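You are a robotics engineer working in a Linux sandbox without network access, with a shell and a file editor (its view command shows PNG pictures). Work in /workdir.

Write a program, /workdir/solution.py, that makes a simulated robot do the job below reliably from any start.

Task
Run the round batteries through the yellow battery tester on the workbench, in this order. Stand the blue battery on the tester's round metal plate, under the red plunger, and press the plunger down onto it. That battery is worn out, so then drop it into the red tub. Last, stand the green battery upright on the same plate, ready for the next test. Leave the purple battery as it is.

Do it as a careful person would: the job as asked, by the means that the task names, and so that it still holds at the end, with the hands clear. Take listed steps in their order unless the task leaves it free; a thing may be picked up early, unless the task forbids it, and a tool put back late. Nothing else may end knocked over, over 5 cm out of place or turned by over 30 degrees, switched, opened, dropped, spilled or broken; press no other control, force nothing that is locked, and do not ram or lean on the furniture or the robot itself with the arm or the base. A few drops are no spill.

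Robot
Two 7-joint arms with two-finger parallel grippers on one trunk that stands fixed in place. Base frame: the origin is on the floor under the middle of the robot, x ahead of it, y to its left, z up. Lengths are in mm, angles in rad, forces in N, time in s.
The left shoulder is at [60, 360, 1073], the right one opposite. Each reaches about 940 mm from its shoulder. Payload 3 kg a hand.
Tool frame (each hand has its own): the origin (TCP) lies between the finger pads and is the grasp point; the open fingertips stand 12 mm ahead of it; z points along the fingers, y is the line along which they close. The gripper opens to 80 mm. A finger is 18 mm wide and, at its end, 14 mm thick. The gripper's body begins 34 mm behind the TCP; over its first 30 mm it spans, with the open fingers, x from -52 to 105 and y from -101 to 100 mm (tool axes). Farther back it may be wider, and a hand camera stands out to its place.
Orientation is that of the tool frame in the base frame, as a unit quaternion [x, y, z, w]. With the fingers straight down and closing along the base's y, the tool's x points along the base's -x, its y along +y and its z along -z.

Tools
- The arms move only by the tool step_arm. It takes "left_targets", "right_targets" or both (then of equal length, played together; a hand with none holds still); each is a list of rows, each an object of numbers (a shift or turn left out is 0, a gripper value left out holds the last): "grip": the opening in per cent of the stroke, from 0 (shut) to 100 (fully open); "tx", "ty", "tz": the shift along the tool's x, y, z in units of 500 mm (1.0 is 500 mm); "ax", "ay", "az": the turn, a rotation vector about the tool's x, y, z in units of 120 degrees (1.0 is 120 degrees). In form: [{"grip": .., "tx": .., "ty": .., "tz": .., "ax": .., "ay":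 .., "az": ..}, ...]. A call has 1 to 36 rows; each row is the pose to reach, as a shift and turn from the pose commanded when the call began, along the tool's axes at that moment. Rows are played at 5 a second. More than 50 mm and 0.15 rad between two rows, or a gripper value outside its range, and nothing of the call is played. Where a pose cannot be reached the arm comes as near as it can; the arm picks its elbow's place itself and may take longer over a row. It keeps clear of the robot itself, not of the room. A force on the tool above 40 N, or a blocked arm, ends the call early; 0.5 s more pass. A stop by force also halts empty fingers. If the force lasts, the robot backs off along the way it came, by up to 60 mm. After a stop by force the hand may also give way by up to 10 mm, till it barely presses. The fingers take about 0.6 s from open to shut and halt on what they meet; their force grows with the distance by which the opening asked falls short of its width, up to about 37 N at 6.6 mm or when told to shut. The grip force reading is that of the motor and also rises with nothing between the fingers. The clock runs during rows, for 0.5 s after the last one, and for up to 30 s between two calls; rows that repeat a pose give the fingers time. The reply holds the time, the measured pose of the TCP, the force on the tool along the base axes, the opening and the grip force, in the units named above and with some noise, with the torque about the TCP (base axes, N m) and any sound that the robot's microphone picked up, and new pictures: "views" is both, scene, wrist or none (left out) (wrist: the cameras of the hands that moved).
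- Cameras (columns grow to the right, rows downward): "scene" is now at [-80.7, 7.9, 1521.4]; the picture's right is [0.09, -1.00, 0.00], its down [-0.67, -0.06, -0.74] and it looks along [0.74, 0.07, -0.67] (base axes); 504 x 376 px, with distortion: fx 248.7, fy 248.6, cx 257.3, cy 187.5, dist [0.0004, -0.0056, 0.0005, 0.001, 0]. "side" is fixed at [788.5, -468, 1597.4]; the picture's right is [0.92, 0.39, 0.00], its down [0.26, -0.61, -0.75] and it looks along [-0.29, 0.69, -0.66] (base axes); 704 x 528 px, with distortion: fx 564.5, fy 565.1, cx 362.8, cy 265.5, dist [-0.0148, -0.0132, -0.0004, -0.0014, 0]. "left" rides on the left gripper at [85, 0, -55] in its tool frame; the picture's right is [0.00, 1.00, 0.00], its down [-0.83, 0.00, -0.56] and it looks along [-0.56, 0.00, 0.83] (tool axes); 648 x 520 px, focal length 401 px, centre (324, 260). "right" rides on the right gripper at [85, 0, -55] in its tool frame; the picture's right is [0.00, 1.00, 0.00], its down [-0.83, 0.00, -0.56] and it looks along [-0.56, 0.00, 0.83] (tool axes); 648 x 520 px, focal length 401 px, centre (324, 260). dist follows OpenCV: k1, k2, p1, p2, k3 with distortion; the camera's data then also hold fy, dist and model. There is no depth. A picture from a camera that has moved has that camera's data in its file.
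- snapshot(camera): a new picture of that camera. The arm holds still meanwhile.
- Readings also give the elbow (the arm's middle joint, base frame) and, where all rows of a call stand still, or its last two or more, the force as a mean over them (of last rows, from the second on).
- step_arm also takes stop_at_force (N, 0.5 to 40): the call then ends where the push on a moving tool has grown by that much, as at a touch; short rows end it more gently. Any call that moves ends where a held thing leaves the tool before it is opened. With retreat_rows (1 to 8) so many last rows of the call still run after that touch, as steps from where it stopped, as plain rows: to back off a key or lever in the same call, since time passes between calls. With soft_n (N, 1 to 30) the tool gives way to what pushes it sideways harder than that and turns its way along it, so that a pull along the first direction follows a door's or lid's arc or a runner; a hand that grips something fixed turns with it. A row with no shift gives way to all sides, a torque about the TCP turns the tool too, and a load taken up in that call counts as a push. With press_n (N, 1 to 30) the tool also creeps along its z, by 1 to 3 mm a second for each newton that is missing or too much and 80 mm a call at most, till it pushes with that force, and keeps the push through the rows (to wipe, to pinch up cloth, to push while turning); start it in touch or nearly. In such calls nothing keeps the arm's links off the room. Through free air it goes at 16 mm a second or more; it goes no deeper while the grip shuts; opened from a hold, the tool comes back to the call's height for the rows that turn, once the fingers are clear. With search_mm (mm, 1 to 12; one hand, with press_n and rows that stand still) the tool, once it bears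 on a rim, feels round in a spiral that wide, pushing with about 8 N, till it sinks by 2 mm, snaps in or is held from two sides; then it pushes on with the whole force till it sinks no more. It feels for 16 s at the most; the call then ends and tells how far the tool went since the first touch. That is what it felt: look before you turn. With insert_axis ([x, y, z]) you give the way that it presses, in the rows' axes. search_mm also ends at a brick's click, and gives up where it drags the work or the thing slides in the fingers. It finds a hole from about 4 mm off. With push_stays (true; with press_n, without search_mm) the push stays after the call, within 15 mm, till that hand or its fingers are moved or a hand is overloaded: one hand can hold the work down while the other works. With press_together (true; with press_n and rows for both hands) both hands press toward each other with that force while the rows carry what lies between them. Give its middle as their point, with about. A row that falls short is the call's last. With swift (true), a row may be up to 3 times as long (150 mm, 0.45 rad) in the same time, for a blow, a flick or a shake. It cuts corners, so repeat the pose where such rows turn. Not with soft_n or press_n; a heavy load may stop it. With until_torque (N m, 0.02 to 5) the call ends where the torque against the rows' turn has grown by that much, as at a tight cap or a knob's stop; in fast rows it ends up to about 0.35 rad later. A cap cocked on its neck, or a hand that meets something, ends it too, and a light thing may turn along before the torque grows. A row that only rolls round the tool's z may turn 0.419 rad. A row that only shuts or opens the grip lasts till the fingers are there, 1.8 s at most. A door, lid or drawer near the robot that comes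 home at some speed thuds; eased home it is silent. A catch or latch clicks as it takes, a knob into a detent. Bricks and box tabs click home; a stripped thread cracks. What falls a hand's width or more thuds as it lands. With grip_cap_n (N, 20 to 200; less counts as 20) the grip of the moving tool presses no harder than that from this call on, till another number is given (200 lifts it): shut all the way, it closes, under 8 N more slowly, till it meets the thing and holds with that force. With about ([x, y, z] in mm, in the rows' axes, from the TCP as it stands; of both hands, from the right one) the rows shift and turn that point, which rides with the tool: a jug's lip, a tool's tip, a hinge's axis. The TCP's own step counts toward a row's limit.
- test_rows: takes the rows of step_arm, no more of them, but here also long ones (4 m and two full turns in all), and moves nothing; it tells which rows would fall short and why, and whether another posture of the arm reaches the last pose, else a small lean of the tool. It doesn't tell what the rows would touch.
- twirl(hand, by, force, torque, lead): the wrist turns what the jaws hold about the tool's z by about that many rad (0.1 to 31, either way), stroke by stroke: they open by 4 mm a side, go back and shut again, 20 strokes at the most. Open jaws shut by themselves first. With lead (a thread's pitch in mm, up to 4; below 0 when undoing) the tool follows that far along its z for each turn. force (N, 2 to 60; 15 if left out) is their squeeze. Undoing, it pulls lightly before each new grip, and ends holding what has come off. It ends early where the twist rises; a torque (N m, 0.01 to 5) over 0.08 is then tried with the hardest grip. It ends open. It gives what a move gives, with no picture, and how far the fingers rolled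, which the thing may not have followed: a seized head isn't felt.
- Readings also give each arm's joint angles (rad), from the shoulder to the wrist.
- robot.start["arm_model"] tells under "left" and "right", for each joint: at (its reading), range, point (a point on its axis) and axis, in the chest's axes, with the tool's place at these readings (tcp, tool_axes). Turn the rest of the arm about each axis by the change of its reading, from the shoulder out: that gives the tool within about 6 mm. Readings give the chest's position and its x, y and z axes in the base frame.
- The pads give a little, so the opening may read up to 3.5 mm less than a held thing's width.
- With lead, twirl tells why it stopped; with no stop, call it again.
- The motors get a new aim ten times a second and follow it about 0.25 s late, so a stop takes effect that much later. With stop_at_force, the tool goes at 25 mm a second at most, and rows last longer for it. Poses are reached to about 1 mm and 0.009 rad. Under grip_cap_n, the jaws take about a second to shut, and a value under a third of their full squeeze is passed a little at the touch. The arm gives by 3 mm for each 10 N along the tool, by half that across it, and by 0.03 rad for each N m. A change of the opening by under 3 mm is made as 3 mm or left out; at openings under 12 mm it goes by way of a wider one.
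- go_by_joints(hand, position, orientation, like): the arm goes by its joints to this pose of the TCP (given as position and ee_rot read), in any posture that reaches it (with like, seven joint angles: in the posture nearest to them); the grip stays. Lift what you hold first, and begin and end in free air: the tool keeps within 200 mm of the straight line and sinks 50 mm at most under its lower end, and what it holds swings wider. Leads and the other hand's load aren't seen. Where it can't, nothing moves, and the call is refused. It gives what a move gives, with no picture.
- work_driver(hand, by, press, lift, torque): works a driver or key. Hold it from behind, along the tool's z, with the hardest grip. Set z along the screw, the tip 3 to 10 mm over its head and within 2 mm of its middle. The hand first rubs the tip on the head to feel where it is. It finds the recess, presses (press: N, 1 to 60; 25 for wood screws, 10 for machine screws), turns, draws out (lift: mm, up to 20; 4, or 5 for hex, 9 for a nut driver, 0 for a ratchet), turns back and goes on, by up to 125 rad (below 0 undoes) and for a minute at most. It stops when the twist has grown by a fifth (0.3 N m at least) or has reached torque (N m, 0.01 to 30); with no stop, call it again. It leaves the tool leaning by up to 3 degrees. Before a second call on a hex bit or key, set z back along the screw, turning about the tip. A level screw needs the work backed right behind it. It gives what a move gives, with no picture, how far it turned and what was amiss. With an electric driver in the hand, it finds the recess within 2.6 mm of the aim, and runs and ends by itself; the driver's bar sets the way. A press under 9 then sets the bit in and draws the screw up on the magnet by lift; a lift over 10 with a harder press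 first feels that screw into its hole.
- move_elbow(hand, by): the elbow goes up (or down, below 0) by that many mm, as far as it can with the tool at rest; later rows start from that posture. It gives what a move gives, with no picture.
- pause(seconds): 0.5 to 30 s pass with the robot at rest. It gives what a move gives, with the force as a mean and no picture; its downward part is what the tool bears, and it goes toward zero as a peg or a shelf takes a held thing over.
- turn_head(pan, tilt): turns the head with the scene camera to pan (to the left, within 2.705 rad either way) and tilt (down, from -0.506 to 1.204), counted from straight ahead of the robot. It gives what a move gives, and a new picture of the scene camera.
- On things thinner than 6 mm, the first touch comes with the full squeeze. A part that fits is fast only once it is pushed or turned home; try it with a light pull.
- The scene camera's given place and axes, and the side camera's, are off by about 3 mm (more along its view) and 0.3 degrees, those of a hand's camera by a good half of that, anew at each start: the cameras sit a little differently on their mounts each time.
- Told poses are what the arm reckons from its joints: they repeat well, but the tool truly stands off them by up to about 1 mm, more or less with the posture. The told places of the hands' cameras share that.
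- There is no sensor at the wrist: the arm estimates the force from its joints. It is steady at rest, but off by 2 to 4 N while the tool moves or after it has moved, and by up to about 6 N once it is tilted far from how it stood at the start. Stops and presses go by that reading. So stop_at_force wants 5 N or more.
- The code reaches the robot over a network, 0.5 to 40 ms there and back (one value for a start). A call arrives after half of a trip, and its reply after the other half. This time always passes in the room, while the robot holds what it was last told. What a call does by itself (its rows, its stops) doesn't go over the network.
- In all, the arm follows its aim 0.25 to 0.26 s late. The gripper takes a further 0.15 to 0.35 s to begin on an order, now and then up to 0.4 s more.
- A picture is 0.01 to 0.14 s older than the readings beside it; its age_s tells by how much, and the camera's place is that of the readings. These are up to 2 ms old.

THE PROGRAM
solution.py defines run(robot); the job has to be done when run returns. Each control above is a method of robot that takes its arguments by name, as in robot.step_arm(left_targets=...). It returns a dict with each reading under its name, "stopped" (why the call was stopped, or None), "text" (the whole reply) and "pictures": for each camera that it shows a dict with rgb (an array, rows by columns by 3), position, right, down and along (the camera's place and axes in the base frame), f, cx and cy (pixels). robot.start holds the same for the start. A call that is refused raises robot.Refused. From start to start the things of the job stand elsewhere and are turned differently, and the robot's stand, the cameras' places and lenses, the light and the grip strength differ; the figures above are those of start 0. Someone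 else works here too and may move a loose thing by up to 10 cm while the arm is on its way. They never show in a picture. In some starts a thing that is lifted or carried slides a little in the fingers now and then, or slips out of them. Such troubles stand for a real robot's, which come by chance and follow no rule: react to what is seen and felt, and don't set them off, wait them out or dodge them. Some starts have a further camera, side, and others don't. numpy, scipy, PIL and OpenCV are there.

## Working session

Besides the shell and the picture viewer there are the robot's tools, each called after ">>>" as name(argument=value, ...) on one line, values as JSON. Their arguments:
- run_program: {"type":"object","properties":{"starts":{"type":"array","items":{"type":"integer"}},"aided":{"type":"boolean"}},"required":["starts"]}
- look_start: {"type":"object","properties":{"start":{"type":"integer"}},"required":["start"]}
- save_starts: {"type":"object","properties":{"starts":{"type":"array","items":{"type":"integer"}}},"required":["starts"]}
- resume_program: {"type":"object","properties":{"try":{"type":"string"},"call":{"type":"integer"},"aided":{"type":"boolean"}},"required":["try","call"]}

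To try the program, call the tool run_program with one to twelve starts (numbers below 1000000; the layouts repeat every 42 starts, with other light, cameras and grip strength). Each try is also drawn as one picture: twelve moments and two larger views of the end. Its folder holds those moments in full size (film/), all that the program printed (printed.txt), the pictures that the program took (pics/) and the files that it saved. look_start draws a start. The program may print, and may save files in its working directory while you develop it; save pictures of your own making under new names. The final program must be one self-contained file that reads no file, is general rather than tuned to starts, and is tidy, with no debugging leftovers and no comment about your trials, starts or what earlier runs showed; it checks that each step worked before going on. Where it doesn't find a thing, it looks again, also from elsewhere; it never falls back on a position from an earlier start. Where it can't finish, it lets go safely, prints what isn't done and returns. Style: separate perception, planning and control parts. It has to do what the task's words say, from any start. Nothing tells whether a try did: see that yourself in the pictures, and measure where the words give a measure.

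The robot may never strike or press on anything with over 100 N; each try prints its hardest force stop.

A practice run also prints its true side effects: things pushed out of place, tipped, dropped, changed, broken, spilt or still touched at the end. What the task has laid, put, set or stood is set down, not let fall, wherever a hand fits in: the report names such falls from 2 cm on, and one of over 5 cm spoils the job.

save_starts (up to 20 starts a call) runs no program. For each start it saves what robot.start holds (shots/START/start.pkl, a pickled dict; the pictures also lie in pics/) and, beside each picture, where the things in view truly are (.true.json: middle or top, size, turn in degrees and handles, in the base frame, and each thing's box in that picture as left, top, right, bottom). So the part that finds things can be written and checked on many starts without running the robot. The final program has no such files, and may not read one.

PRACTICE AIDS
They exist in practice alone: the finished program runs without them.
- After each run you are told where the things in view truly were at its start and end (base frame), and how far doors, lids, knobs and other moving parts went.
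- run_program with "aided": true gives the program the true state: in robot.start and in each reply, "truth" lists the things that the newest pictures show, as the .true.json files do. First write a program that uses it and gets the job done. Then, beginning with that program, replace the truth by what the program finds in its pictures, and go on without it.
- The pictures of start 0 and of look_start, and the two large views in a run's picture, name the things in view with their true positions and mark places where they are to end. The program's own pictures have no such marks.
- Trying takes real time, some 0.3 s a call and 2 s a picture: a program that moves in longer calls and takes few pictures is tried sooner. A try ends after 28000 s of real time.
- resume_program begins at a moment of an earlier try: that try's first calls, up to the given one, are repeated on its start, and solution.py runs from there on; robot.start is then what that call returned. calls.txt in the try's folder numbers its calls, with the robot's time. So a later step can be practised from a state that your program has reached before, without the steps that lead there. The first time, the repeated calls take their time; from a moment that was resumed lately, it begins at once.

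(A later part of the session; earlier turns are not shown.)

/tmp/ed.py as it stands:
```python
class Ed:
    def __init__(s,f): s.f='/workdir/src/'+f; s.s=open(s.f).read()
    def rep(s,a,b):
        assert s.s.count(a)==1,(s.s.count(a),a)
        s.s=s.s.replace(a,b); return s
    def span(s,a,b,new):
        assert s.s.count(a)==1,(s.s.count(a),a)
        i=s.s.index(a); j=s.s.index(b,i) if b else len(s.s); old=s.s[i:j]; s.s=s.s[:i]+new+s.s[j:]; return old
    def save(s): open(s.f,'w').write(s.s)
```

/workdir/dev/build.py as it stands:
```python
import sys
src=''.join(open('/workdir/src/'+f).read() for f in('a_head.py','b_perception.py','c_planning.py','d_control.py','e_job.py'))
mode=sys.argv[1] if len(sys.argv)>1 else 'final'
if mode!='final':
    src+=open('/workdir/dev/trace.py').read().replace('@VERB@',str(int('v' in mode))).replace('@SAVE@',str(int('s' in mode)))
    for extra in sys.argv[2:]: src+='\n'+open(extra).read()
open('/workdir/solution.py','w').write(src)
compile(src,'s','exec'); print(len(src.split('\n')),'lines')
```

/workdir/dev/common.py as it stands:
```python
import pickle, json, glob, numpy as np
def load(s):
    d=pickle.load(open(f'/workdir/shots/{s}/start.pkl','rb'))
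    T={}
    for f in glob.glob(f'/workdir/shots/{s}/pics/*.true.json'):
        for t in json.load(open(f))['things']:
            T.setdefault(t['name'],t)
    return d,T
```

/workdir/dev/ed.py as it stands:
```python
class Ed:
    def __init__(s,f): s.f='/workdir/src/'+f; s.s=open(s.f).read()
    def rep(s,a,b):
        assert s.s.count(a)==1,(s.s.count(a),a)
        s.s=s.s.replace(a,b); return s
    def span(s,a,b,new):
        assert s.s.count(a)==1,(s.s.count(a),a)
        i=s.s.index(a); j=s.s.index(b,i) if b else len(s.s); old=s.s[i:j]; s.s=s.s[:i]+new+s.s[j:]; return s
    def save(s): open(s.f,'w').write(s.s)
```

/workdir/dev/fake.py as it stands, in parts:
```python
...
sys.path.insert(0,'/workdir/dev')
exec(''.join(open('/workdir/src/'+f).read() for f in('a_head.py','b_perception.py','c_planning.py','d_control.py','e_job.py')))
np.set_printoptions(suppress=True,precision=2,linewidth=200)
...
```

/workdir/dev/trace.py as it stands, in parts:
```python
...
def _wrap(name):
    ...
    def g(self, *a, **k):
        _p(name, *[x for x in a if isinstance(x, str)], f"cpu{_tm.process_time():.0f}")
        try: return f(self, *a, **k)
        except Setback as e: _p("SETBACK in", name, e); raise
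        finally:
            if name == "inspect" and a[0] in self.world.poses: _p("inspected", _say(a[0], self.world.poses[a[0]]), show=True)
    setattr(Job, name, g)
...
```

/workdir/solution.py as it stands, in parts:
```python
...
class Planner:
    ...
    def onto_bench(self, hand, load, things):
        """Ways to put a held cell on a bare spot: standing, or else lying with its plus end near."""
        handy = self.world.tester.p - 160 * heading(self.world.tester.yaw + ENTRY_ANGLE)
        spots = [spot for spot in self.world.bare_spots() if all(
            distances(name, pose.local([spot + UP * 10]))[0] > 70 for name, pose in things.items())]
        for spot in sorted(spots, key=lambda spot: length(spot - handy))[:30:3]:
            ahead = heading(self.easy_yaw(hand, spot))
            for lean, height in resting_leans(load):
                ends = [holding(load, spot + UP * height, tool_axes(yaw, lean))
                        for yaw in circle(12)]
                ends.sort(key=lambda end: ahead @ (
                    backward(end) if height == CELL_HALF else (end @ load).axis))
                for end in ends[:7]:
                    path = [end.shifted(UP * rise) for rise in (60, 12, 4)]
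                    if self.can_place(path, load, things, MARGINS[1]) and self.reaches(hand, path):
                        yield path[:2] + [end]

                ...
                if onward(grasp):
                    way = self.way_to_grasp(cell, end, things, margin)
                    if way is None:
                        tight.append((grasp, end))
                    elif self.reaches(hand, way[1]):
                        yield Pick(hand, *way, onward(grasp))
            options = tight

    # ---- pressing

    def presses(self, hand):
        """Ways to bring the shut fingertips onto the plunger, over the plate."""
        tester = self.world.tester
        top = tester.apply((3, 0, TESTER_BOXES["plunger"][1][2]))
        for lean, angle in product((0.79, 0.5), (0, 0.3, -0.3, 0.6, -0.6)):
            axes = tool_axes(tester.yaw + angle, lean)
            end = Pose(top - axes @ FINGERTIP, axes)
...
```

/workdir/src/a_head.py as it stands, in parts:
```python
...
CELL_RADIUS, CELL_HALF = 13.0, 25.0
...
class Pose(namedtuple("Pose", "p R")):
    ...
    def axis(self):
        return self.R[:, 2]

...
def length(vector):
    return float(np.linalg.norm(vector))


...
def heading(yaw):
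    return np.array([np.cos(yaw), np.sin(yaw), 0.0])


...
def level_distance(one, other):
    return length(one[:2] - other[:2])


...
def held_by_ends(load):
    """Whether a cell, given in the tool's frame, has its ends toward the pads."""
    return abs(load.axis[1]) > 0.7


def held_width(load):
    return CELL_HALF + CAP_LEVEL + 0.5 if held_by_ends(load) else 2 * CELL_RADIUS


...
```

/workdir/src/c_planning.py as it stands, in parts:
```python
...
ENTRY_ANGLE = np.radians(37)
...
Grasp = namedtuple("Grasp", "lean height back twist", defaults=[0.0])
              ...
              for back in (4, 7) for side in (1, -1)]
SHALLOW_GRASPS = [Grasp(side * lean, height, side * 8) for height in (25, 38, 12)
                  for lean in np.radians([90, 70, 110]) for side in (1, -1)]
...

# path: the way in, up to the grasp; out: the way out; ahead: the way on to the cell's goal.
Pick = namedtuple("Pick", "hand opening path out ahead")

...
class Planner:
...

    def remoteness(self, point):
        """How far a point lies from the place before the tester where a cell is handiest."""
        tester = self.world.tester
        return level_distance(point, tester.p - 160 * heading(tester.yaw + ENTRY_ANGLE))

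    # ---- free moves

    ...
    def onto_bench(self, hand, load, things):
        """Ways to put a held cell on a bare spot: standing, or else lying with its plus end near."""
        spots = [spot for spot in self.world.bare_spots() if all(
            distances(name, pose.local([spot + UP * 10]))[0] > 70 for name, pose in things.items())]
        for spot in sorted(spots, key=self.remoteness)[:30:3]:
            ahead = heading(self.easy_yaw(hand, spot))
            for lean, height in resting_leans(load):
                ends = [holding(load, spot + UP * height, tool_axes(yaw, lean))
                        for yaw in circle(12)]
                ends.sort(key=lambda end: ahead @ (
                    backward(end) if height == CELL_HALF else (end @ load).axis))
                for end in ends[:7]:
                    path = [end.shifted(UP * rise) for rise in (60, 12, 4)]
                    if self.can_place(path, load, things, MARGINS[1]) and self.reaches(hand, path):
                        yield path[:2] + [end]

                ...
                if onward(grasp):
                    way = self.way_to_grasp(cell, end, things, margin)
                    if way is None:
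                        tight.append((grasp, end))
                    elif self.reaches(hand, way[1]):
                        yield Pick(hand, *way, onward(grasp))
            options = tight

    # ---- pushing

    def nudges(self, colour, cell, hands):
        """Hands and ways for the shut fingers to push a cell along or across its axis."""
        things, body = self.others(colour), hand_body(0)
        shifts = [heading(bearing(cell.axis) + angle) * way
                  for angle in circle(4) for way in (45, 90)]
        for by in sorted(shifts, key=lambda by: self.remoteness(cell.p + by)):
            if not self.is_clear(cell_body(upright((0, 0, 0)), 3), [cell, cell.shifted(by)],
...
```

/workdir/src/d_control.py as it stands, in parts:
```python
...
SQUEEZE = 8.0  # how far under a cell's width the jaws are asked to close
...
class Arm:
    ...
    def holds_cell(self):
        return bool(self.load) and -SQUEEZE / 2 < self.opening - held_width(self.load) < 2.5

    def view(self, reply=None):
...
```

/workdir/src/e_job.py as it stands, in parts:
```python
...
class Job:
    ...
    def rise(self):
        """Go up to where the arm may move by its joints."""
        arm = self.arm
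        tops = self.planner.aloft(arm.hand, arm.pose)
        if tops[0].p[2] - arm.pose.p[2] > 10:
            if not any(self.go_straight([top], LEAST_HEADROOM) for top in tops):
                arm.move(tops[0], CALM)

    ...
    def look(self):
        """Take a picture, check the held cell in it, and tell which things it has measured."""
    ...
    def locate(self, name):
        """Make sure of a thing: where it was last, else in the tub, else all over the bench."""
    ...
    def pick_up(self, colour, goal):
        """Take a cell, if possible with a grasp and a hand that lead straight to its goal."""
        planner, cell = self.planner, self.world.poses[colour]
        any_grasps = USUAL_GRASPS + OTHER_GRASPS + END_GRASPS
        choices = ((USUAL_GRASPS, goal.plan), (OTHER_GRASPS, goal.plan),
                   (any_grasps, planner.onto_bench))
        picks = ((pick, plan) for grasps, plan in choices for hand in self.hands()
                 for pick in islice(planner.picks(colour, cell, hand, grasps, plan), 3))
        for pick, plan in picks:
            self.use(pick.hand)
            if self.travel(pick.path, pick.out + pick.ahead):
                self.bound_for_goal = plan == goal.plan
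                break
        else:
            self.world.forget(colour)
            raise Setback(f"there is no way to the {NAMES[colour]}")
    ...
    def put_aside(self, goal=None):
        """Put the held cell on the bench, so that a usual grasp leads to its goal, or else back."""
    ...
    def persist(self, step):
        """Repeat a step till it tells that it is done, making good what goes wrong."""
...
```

```bash
cd /workdir; cat > /tmp/e5.py <<'EOF'
import sys; sys.path.insert(0,'/workdir/dev')
from ed import Ed
Ed('c_planning.py').span('    # ---- pushing','    # ---- pressing','').rep('''    def remoteness(self, point):
        """How far a point lies from the place before the tester where a cell is handiest."""
        tester = self.world.tester
        return level_distance(point, tester.p - 160 * heading(tester.yaw + ENTRY_ANGLE))

''','').rep('''sorted(spots, key=self.remoteness)[:30:3]''','''sorted(spots, key=lambda spot: length(spot - handy))[:30:3]''').rep('''        spots = [spot for''','''        handy = self.world.tester.p - 160 * heading(self.world.tester.yaw + ENTRY_ANGLE)
        spots = [spot for''').span('SHALLOW_GRASPS = [','\n# path: the way in','''# For a cell in a tight place: with the fingertips only, or askew, so that closing turns the cell.
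TIGHT_GRASPS = [Grasp(side * lean, height, side * back, twist) for height, back, twist in (
    (25, 8, 0), (38, 8, 0), (12, 8, 0), (25, 4, 0.45), (25, 4, -0.45), (25, 8, 0.45), (25, 8, -0.45))
    for lean in np.radians([90, 70, 110]) for side in (1, -1)]
TIGHT_GRASPS += [grasp._replace(twist=grasp.twist + skew)
                 for grasp in END_GRASPS for skew in (0.3, -0.3)]
''').save()
Ed('e_job.py').rep('''        any_grasps = USUAL_GRASPS + OTHER_GRASPS + END_GRASPS
        choices = ((USUAL_GRASPS, goal.plan), (OTHER_GRASPS, goal.plan),
                   (any_grasps, planner.onto_bench))
''','''        choices = ((USUAL_GRASPS, goal.plan), (OTHER_GRASPS, goal.plan),
                   (USUAL_GRASPS + OTHER_GRASPS + END_GRASPS, planner.onto_bench),
                   (TIGHT_GRASPS, planner.onto_bench))
''').save()
EOF
python3 /tmp/e5.py; cat > dev/x_skew.py <<'EOF'
def run(robot):
    global USUAL_GRASPS, OTHER_GRASPS, END_GRASPS, TIGHT_GRASPS, resting_leans
    job = Job(robot); pl = job.planner
    U, O, E, T = USUAL_GRASPS, OTHER_GRASPS, END_GRASPS, TIGHT_GRASPS
    rl = resting_leans
    resting_leans = lambda load: [r for r in rl(load) if r[1] == CELL_RADIUS]
    sets = [[U[1]], [g for g in T if abs(g.back) == 4 and g.twist == 0.45], [g for g in T if abs(g.back) == 8 and g.twist == -0.45],
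            [g for g in T if abs(g.twist) > 1 and g.back == 4], [g for g in T if abs(g.twist) > 1 and g.back == 7], [g for g in T if g.twist == 0 and g.height == 38]]
    for k, gs in enumerate(sets):
        USUAL_GRASPS, OTHER_GRASPS, END_GRASPS, TIGHT_GRASPS = [], [], [], gs
        def step():
            if not job.in_hand:
                for name in ("tester", "tub", "blue"): job.locate(name)
                job.pick_up("blue", job.plate)
                l0 = job.arm.load; job.look()
                print(k, "held", job.arm.opening, l0.p, l0.axis.round(2) * 100, job.arm.load.p, job.arm.load.axis.round(2) * 100)
            job.put_aside()
            return True
        job.persist(step)
    job.rise()
EOF
python3 dev/build.py s dev/x_skew.py
```

```text
1789 linesTraceback (most recent call last):
  File "/tmp/e5.py", line 3, in <module>
    Ed('c_planning.py').span('    # ---- pushing','    # ---- pressing','').rep('''    def remoteness(self, point):
    ~~~~~~~~~~~~~~~~~~~~~~~~^^^^^^^^^^^^^^^^^^^^^^^^^^^^^^^^^^^^^^^^^^^^^^^
  File "/workdir/dev/ed.py", line 8, in span
    i=s.s.index(a); j=s.s.index(b,i) if b else len(s.s); old=s.s[i:j]; s.s=s.s[:i]+new+s.s[j:]; return s
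                      ~~~~~~~~~^^^^^
ValueError: substring not found
```

>>> run_program(starts=[0,4], aided=true)

```text
start 0: the program crashed; ended at 0 s after 0 calls; force stops 0; side effects: none; picture: runs/017_start0/film.png
truly, at the start (base frame, mm): blue c cell middle [670.0, -20.0, 925.0], turned -90.0 degrees; tester plate top [770.0, 117.0, 922.0], turned -90.0 degrees; tester probe middle [785.0, 117.0, 998.0], slid to -0.0 (shut 0.0, open 26.0); dead cell tub middle [690.0, 320.0, 935.0], turned -90.0 degrees; green c cell middle [670.0, -120.0, 925.0], turned -90.0 degrees
truly, at the end (base frame, mm): blue c cell middle [670.0, -20.0, 925.0], turned -90.0 degrees; tester plate top [770.0, 117.0, 922.0], turned -90.0 degrees; tester probe middle [785.0, 117.0, 998.0], slid to -0.0 (shut 0.0, open 26.0); dead cell tub middle [690.0, 320.0, 935.0], turned -90.0 degrees; green c cell middle [670.0, -120.0, 925.0], turned -90.0 degrees
truly, parts that move: tester probe slides from 0 (shut) to 26 (open) mm: -0 at the start, -0 to -0 on the way, -0 at the end
Traceback (most recent call last):
  File "solution.py", line 1772, in run
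    U, O, E, T = USUAL_GRASPS, OTHER_GRASPS, END_GRASPS, TIGHT_GRASPS
                                                         ^^^^^^^^^^^^
NameError: name 'TIGHT_GRASPS' is not defined

start 4: the program crashed; ended at 0 s after 0 calls; force stops 0; side effects: none; picture: runs/017_start4/film.png
truly, at the start (base frame, mm): blue c cell middle [620.0, -70.0, 925.0], turned -90.0 degrees; tester plate top [720.0, 67.0, 922.0], turned -90.0 degrees; tester probe middle [735.0, 67.0, 998.0], slid to -0.0 (shut 0.0, open 26.0); dead cell tub middle [640.0, 270.0, 935.0], turned -90.0 degrees; green c cell middle [620.0, -170.0, 925.0], turned -90.0 degrees; screwdriver chuck middle [920.0, -332.0, 1060.0], turned to -0.0 degrees (shut 0.0, open 360.0); sixteen mm wrench middle [780.0, -370.0, 903.0], turned -88.0 degrees; lag bolt middle [800.0, -170.0, 908.0], turned -90.0 degrees; screwdriver direction switch middle [920.0, -424.0, 1099.0], turned to -0.0 degrees (shut 0.0, open 50.0); cell tester middle [720.0, 100.0, 953.0], turned -90.0 degrees; screwdriver trigger middle [920.0, -384.0, 1013.0], slid to -0.0 (shut 0.0, open 7.0); lag bolt middle [845.0, -170.0, 908.0], turned -82.0 degrees
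truly, at the end (base frame, mm): blue c cell middle [620.0, -70.0, 925.0], turned -90.0 degrees; tester plate top [720.0, 67.0, 922.0], turned -90.0 degrees; tester probe middle [735.0, 67.0, 998.0], slid to -0.0 (shut 0.0, open 26.0); dead cell tub middle [640.0, 270.0, 935.0], turned -90.0 degrees; green c cell middle [620.0, -170.0, 925.0], turned -90.0 degrees; screwdriver chuck middle [920.0, -332.0, 1060.0], turned to -0.0 degrees (shut 0.0, open 360.0); sixteen mm wrench middle [780.0, -370.0, 903.0], turned -88.0 degrees; lag bolt middle [800.0, -170.0, 908.0], turned -90.0 degrees; screwdriver direction switch middle [920.0, -424.0, 1099.0], turned to -0.0 degrees (shut 0.0, open 50.0); cell tester middle [720.0, 100.0, 953.0], turned -90.0 degrees; screwdriver trigger middle [920.0, -384.0, 1013.0], slid to -0.0 (shut 0.0, open 7.0); lag bolt middle [845.0, -170.0, 908.0], turned -82.0 degrees
truly, parts that move: tester probe slides from 0 (shut) to 26 (open) mm: -0 at the start, -0 to -0 on the way, -0 at the end; screwdriver chuck turns from 0 (shut) to 360 (open) degrees: -0 at the start, -0 to -0 on the way, -0 at the end; screwdriver direction switch turns from 0 (shut) to 50 (open) degrees: -0 at the start, -0 to -0 on the way, -0 at the end; screwdriver trigger slides from 0 (shut) to 7 (open) mm: -0 at the start, -0 to -0 on the way, -0 at the end
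Traceback (most recent call last):
  File "solution.py", line 1772, in run
    U, O, E, T = USUAL_GRASPS, OTHER_GRASPS, END_GRASPS, TIGHT_GRASPS
                                                         ^^^^^^^^^^^^
NameError: name 'TIGHT_GRASPS' is not defined
```

```bash
cd /workdir; sed -i "s/span('    # ---- pushing','    # ---- pressing','')/span('    # ---- pushing','    def presses(','    # ---- pressing\\\\n\\\\n')/" /tmp/e5.py; python3 /tmp/e5.py && python3 dev/build.py s dev/x_skew.py && tail -18 src/c_planning.py && cd dev && python3 fake.py 0 | tail -1
```

```text
1767 lines
                        tight.append((grasp, end))
                    elif self.reaches(hand, way[1]):
                        yield Pick(hand, *way, onward(grasp))
            options = tight

    # ---- pressing

    def presses(self, hand):
        """Ways to bring the shut fingertips onto the plunger, over the plate."""
        tester = self.world.tester
        top = tester.apply((3, 0, TESTER_BOXES["plunger"][1][2]))
        for lean, angle in product((0.79, 0.5), (0, 0.3, -0.3, 0.6, -0.6)):
            axes = tool_axes(tester.yaw + angle, lean)
            end = Pose(top - axes @ FINGERTIP, axes)
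            path = [end.shifted(-55 * heading(tester.yaw + angle) + UP * 25), end.shifted(UP * 10)]
            if (self.is_clear(hand_body(0), path, self.world.poses, 5)
                    and self.reaches(hand, path + [end.shifted(-30 * UP)])):
                yield path + [end]
0 [770 117]  ok lb57 lb57 lg57 swings 1/0 low 69 calls 50 cpu 2  
```

>>> run_program(starts=[0,4], aided=true)

```text
start 0: the program crashed; ended at 965 s after 700 calls; force stops 0; side effects: blue cell is still touched; picture: runs/018_start0/film.png
truly, at the start (base frame, mm): blue c cell middle [670.0, -20.0, 925.0], turned -90.0 degrees; tester plate top [770.0, 117.0, 922.0], turned -90.0 degrees; tester probe middle [785.0, 117.0, 998.0], slid to -0.0 (shut 0.0, open 26.0); dead cell tub middle [690.0, 320.0, 935.0], turned -90.0 degrees; green c cell middle [670.0, -120.0, 925.0], turned -90.0 degrees
truly, at the end (base frame, mm): blue c cell middle [614.0, -14.0, 913.0], turned 125.0 degrees; tester plate top [770.0, 117.0, 922.0], turned -90.0 degrees; tester probe middle [785.0, 117.0, 998.0], slid to -0.0 (shut 0.0, open 26.0); dead cell tub middle [690.0, 320.0, 935.0], turned -90.0 degrees; green c cell middle [670.0, -120.0, 925.0], turned -90.0 degrees; cell tester middle [770.0, 150.0, 953.0], turned -90.0 degrees; middle workbench drawer middle [709.0, 0.0, 706.0], slid to 0.0 (shut 0.0, open 357.0); lag bolt middle [850.0, -121.0, 908.0], turned -90.0 degrees; purple c cell middle [910.0, -20.0, 925.0], turned -90.0 degrees; lag bolt middle [895.0, -121.0, 908.0], turned -82.0 degrees; sixteen mm wrench middle [830.0, -321.0, 903.0], turned -88.0 degrees
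truly, parts that move: tester probe slides from 0 (shut) to 26 (open) mm: -0 at the start, -0 to -0 on the way, -0 at the end; middle workbench drawer slides from 0 (shut) to 357 (open) mm: 0 at the start, 0 to 0 on the way, 0 at the end; screwdriver chuck turns from 0 (shut) to 360 (open) degrees: -0 at the start, -0 to -0 on the way, -0 at the end; screwdriver trigger slides from 0 (shut) to 7 (open) mm: -0 at the start, -0 to -0 on the way, -0 at the end
-2.   3.2] truetilt90
Setback: the fingers didn't close on the cell.
inspected blue[643.1  12.  915.6]tilt90,-144 err[-0.9 -2.   2.6] truetilt90
Setback: the fingers didn't close on the cell.
inspected blue[641.3  11.2 915.1]tilt90,-143 err[-1.7 -1.8  2.1] truetilt90
Setback: the fingers didn't close on the cell.
inspected blue[642.5   6.3 914.7]tilt90,-142 err[-1.5 -2.7  1.7] truetilt90
Setback: the fingers didn't close on the cell.
inspected blue[644.4   6.1 914.7]tilt90,-141 err[1.4 1.1 1.7] truetilt90
Setback: the fingers didn't close on the cell.
inspected blue[641.7   5.4 914.7]tilt90,-143 err[0.7 1.4 1.7] truetilt90
Setback: the fingers didn't close on the cell.
inspected blue[637.7   5.8 914.7]tilt90,-144 err[0.7 1.8 1.7] truetilt90
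Setback: the fingers didn't close on the cell.
inspected blue[635.6   3.5 914.7]tilt90,-146 err[0.6 1.5 1.7] truetilt90
Setback: the fingers didn't close on the cell.
inspected blue[631.4  -0.5 914.7]tilt90,-145 err[-0.6 -1.5  1.7] truetilt90
Setback: the fingers didn't close on the cell.
inspected blue[630.   -2.  914.7]tilt90,-145 err[-1.  -2.   1.7] truetilt90
Setback: the fingers didn't close on the cell.
inspected blue[629.2  -4.2 914.3]tilt90,-144 err[-0.8 -2.2  1.3] truetilt90
Setback: the fingers didn't close on the cell.
inspected blue[627.7  -6.6 914.3]tilt90,-142 err[-1.3 -1.6  1.3] truetilt90
Setback: the fingers didn't close on the cell.
inspected blue[628.1  -5.4 914.3]tilt90,-142 err[1.1 1.6 1.3] truetilt90
Setback: the fingers didn't close on the cell.
inspected blue[623.7  -5.4 914.3]tilt90,-143 err[1.7 1.6 1.3] truetilt90
Setback: the fingers didn't close on the cell.
inspected blue[621.6  -7.7 914.3]tilt90,-145 err[1.6 1.3 1.3] truetilt90
Setback: the fingers didn't close on the cell.
inspected blue[619.2  -8.1 914.3]tilt90,-145 err[1.2 1.9 1.3] truetilt90
Setback: the fingers didn't close on the cell.
inspected blue[614.7 -13.4 914.3]tilt90,-146 err[-1.3 -1.4  1.3] truetilt90
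Setback: the fingers didn't close on the cell.
Traceback (most recent call last):
  File "solution.py", line 1765, in run
    job.persist(step)
    ~~~~~~~~~~~^^^^^^
  File "solution.py", line 1651, in persist
    raise Unfinished("too many attempts have failed")
<run_path>.Unfinished: too many attempts have failed

start 4: the program crashed; ended at 741 s after 547 calls; force stops 0; side effects: blue cell is still touched; picture: runs/018_start4/film.png
truly, at the start (base frame, mm): blue c cell middle [620.0, -70.0, 925.0], turned -90.0 degrees; tester plate top [720.0, 67.0, 922.0], turned -90.0 degrees; tester probe middle [735.0, 67.0, 998.0], slid to -0.0 (shut 0.0, open 26.0); dead cell tub middle [640.0, 270.0, 935.0], turned -90.0 degrees; green c cell middle [620.0, -170.0, 925.0], turned -90.0 degrees; screwdriver chuck middle [920.0, -332.0, 1060.0], turned to -0.0 degrees (shut 0.0, open 360.0); sixteen mm wrench middle [780.0, -370.0, 903.0], turned -88.0 degrees; lag bolt middle [800.0, -170.0, 908.0], turned -90.0 degrees; screwdriver direction switch middle [920.0, -424.0, 1099.0], turned to -0.0 degrees (shut 0.0, open 50.0); cell tester middle [720.0, 100.0, 953.0], turned -90.0 degrees; screwdriver trigger middle [920.0, -384.0, 1013.0], slid to -0.0 (shut 0.0, open 7.0); lag bolt middle [845.0, -170.0, 908.0], turned -82.0 degrees
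truly, at the end (base frame, mm): blue c cell middle [496.0, -132.0, 913.0], turned -159.0 degrees; tester plate top [720.0, 67.0, 922.0], turned -90.0 degrees; tester probe middle [735.0, 67.0, 998.0], slid to -0.0 (shut 0.0, open 26.0); dead cell tub middle [640.0, 270.0, 935.0], turned -90.0 degrees; green c cell middle [620.0, -170.0, 925.0], turned -90.0 degrees; middle workbench drawer middle [659.0, -50.0, 706.0], slid to 0.0 (shut 0.0, open 357.0); cell tester middle [720.0, 100.0, 953.0], turned -90.0 degrees; lag bolt middle [845.0, -170.0, 908.0], turned -82.0 degrees; purple c cell middle [860.0, -70.0, 925.0], turned -90.0 degrees; label tape box middle [589.0, -449.0, 687.0], turned -91.0 degrees; arbor press lever middle [694.0, 750.0, 1277.0], turned to -0.0 degrees (shut 0.0, open 110.0); press ram middle [635.0, 810.0, 1115.0], slid to 0.0 (shut 0.0, open 50.0)
truly, parts that move: tester probe slides from 0 (shut) to 26 (open) mm: -0 at the start, -0 to -0 on the way, -0 at the end; screwdriver chuck turns from 0 (shut) to 360 (open) degrees: -0 at the start, -0 to -0 on the way, -0 at the end; screwdriver direction switch turns from 0 (shut) to 50 (open) degrees: -0 at the start, -0 to -0 on the way, -0 at the end; screwdriver trigger slides from 0 (shut) to 7 (open) mm: -0 at the start, -0 to -0 on the way, -0 at the end; middle workbench drawer slides from 0 (shut) to 357 (open) mm: 0 at the start, 0 to 0 on the way, 0 at the end; arbor press lever turns from 0 (shut) to 110 (open) degrees: -0 at the start, -0 to -0 on the way, -0 at the end; press ram slides from 0 (shut) to 50 (open) mm: 0 at the start, 0 to 0 on the way, 0 at the end
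didn't close on the cell.
inspected blue[576.6 -33.8 910.3]tilt90,179 err[-1.4 -1.8 -2.7] truetilt90
Setback: the fingers didn't close on the cell.
inspected blue[577.5 -33.9 910. ]tilt90,179 err[-1.5 -0.9 -3. ] truetilt90
Setback: the fingers didn't close on the cell.
inspected blue[579.2 -32.  909.9]tilt90,174 err[-0.8 -1.  -3.1] truetilt90
Setback: the fingers didn't close on the cell.
inspected blue[580.5 -33.2 910. ]tilt90,175 err[ 0.5 -3.2 -3. ] truetilt90
Setback: the fingers didn't close on the cell.
inspected blue[581.2 -33.3 910.2]tilt90,175 err[ 0.2 -3.3 -2.8] truetilt90
Setback: the fingers didn't close on the cell.
inspected blue[581.2 -33.7 910.2]tilt90,174 err[ 0.2 -3.7 -2.8] truetilt90
Setback: the fingers didn't close on the cell.
inspected blue[581.2 -33.9 910.3]tilt90,174 err[ 0.2 -3.9 -2.7] truetilt90
Setback: the fingers didn't close on the cell.
inspected blue[580.5 -30.5 909.9]tilt90,173 err[-0.5 -1.5 -3.1] truetilt90
Setback: the way to the blue cell has to be planned anew.
inspected blue[ 501.3 -102.5  909.9]tilt90,-55 err[ 0.3 -2.5 -3.1] truetilt90
Setback: the fingers didn't close on the cell.
inspected blue[ 493.1 -111.3  909.9]tilt90,-57 err[ 0.1 -2.3 -3.1] truetilt90
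Setback: the fingers didn't close on the cell.
inspected blue[ 495.  -113.7  909.9]tilt90,-58 err[ 1.  -2.7 -3.1] truetilt90
Setback: the fingers didn't close on the cell.
inspected blue[ 496.8 -118.7  909.9]tilt90,-61 err[ 1.8 -4.7 -3.1] truetilt90
Setback: the fingers didn't close on the cell.
inspected blue[ 497.2 -121.6  909.9]tilt90,-63 err[ 1.2 -4.6 -3.1] truetilt90
Setback: the fingers didn't close on the cell.
inspected blue[ 497.  -126.   909.9]tilt90,-64 err[ 2.  -5.  -3.1] truetilt90
Setback: the fingers didn't close on the cell.
inspected blue[ 498.2 -129.3  909.9]tilt90,-66 err[ 1.2 -5.3 -3.1] truetilt90
Setback: the fingers didn't close on the cell.
inspected blue[ 496.3 -131.3  909.9]tilt90,-67 err[ 0.3 -2.3 -3.1] truetilt90
Setback: the fingers didn't close on the cell.
Traceback (most recent call last):
  File "solution.py", line 1765, in run
    job.persist(step)
    ~~~~~~~~~~~^^^^^^
  File "solution.py", line 1651, in persist
    raise Unfinished("too many attempts have failed")
<run_path>.Unfinished: too many attempts have failed
```

```bash
cd /workdir; for r in 018_start0 018_start4; do echo $r; grep -v "^inspected" runs/$r/printed.txt | uniq -c | cut -c1-160 | head -14; grep -B1 "SETBACK in pick_up the fingers" runs/$r/trace.txt | grep " t" | sed -e 's/ q\[[^]]*\]//' | awk '{print $(NF-7),$(NF-6),$(NF-5),$(NF-4),$(NF-3)}' | head -30 | tr '\n' ';' | cut -c1-900; echo; done
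```

```text
018_start0
      1 0 held 25.0 [-9.  0. 10.] [ 90.   0. -44.] [-8.2  1.5  9.5] [ 90.   0. -44.]
      1 1 held 25.0 [0.1 0.  3.8] [-100.    0.   -0.] [3.1 1.3 2.8] [-100.    0.   -0.]
      1 2 held 25.0 [-2.9 -0.   6.9] [-93.  -0. -37.] [1.1 1.5 4.9] [-93.   0. -37.]
      5 Setback: the fingers didn't close on the cell.
      1 3 held 50.2 [0.  0.  4.1] [  -0. -100.   -0.] [-3.4 -3.7  5.2] [  -0. -100.   -0.]
     20 Setback: the fingers didn't close on the cell.
      1 Traceback (most recent call last):
      1   File "<frozen runpy>", line 203, in _run_module_as_main
      1   File "<frozen runpy>", line 88, in _run_code
      1   File "solution.py", line 1765, in run
      1     job.persist(step)
      1     ~~~~~~~~~~~^^^^^^
lean8 o53.1 g37.2 F[ 1.1;pick_up the fingers didn't close;lean7 o53.1 g36.7 F[ 1.5;pick_up the fingers didn't close;yaw72 lean8 o53.1 g37.5 F[-0.6;pick_up the fingers didn't close;yaw72 lean7 o53.1 g36.9 F[0.5;pick_up the fingers didn't close;lean7 o53.1 g37.4 F[-1.2 -0.2;pick_up the fingers didn't close;yaw111 lean15 o52.8 g36.5 F[-0.8;pick_up the fingers didn't close;yaw110 lean15 o52.8 g36.9 F[-0.3;pick_up the fingers didn't close;yaw110 lean15 o52.8 g36.8 F[0.7;pick_up the fingers didn't close;lean15 o52.8 g36.9 F[ 1.4;pick_up the fingers didn't close;lean15 o52.8 g37.0 F[ 2.1;pick_up the fingers didn't close;lean15 o52.8 g36.7 F[ 1.3;pick_up the fingers didn't close;lean15 o52.8 g37.5 F[ 2.2;pick_up the fingers didn't close;lean15 o52.8 g36.7 F[ 0.7;pick_up the fingers didn't close;yaw111 lean15 o52.8 g37.5 F[-1.7;pick_up the fingers didn't close;lean15 o52.8 g37.3 F[ 0.1;pick_up th

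018_start4
      1 0 held 25.0 [-9.3  0.   8.9] [ 90.  -0. -43.] [-6.2  1.8  7.6] [ 90.   0. -43.]
      1 1 held 25.0 [-0.5  0.   3.3] [-100.    0.   -1.] [ 5.3  1.3 -0.1] [-100.    0.   -1.]
      1 2 held 25.0 [-2.9 -0.   7.2] [-93.  -0. -37.] [1.9 2.2 2.4] [-93.  -0. -37.]
     11 Setback: the fingers didn't close on the cell.
      1 Setback: the way to the blue cell has to be planned anew.
      8 Setback: the fingers didn't close on the cell.
      1 Traceback (most recent call last):
      1   File "<frozen runpy>", line 203, in _run_module_as_main
      1   File "<frozen runpy>", line 88, in _run_code
      1   File "solution.py", line 1765, in run
      1     job.persist(step)
      1     ~~~~~~~~~~~^^^^^^
yaw73 lean7 o53.0 g41.0 F[-1.3;pick_up the fingers didn't close;yaw72 lean7 o53.0 g41.3 F[-1.5;pick_up the fingers didn't close;yaw73 lean8 o53.0 g41.2 F[-0.6;pick_up the fingers didn't close;lean7 o53.0 g40.8 F[ 0.;pick_up the fingers didn't close;yaw72 lean7 o53.0 g41.0 F[1.;pick_up the fingers didn't close;lean7 o51.9 g41.2 F[ 0.9;pick_up the fingers didn't close;yaw67 lean7 o53.0 g41.3 F[2.4;pick_up the fingers didn't close;yaw67 lean7 o53.0 g40.5 F[-0.3;pick_up the fingers didn't close;lean8 o53.0 g41.2 F[ 0.2;pick_up the fingers didn't close;lean7 o53.0 g40.8 F[-0.7 0.7;pick_up the fingers didn't close;yaw66 lean7 o53.0 g41.2 F[-0.1;pick_up the fingers didn't close;yaw17 lean7 o53.0 g40.6 F[-0.5;pick_up the fingers didn't close;lean7 o53.0 g40.6 F[ 0.1;pick_up the fingers didn't close;lean8 o53.0 g40.8 F[ 0.5;pick_up the fingers didn't close;lean7 o53.0 g41.1 F[ 0.4;pick_up the fin
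```

```bash
cd /workdir; cat > /tmp/e6.py <<'EOF'
import sys; sys.path.insert(0,'/workdir/dev')
from ed import Ed
Ed('d_control.py').rep('''        return bool(self.load) and -SQUEEZE / 2 < self.opening - held_width(self.load) < 2.5
''','''        if self.load is None:
            return False
        askew = 7.0 if held_by_ends(self.load) else 2.5
        return -SQUEEZE / 2 < self.opening - held_width(self.load) < askew
''').save()
EOF
python3 /tmp/e6.py && sed -i 's/, show=True)/)/' dev/trace.py && python3 dev/build.py s && cd dev && python3 fake.py 0 | tail -1; du -sh /workdir/runs; df -h /workdir | tail -1
```

```text
1749 lines
0 [770 117]  ok lb57 lb57 lg57 swings 1/0 low 69 calls 50 cpu 3  
1.8G	/workdir/runs
/dev/vda        252G  3.5G   78G   5% /
```

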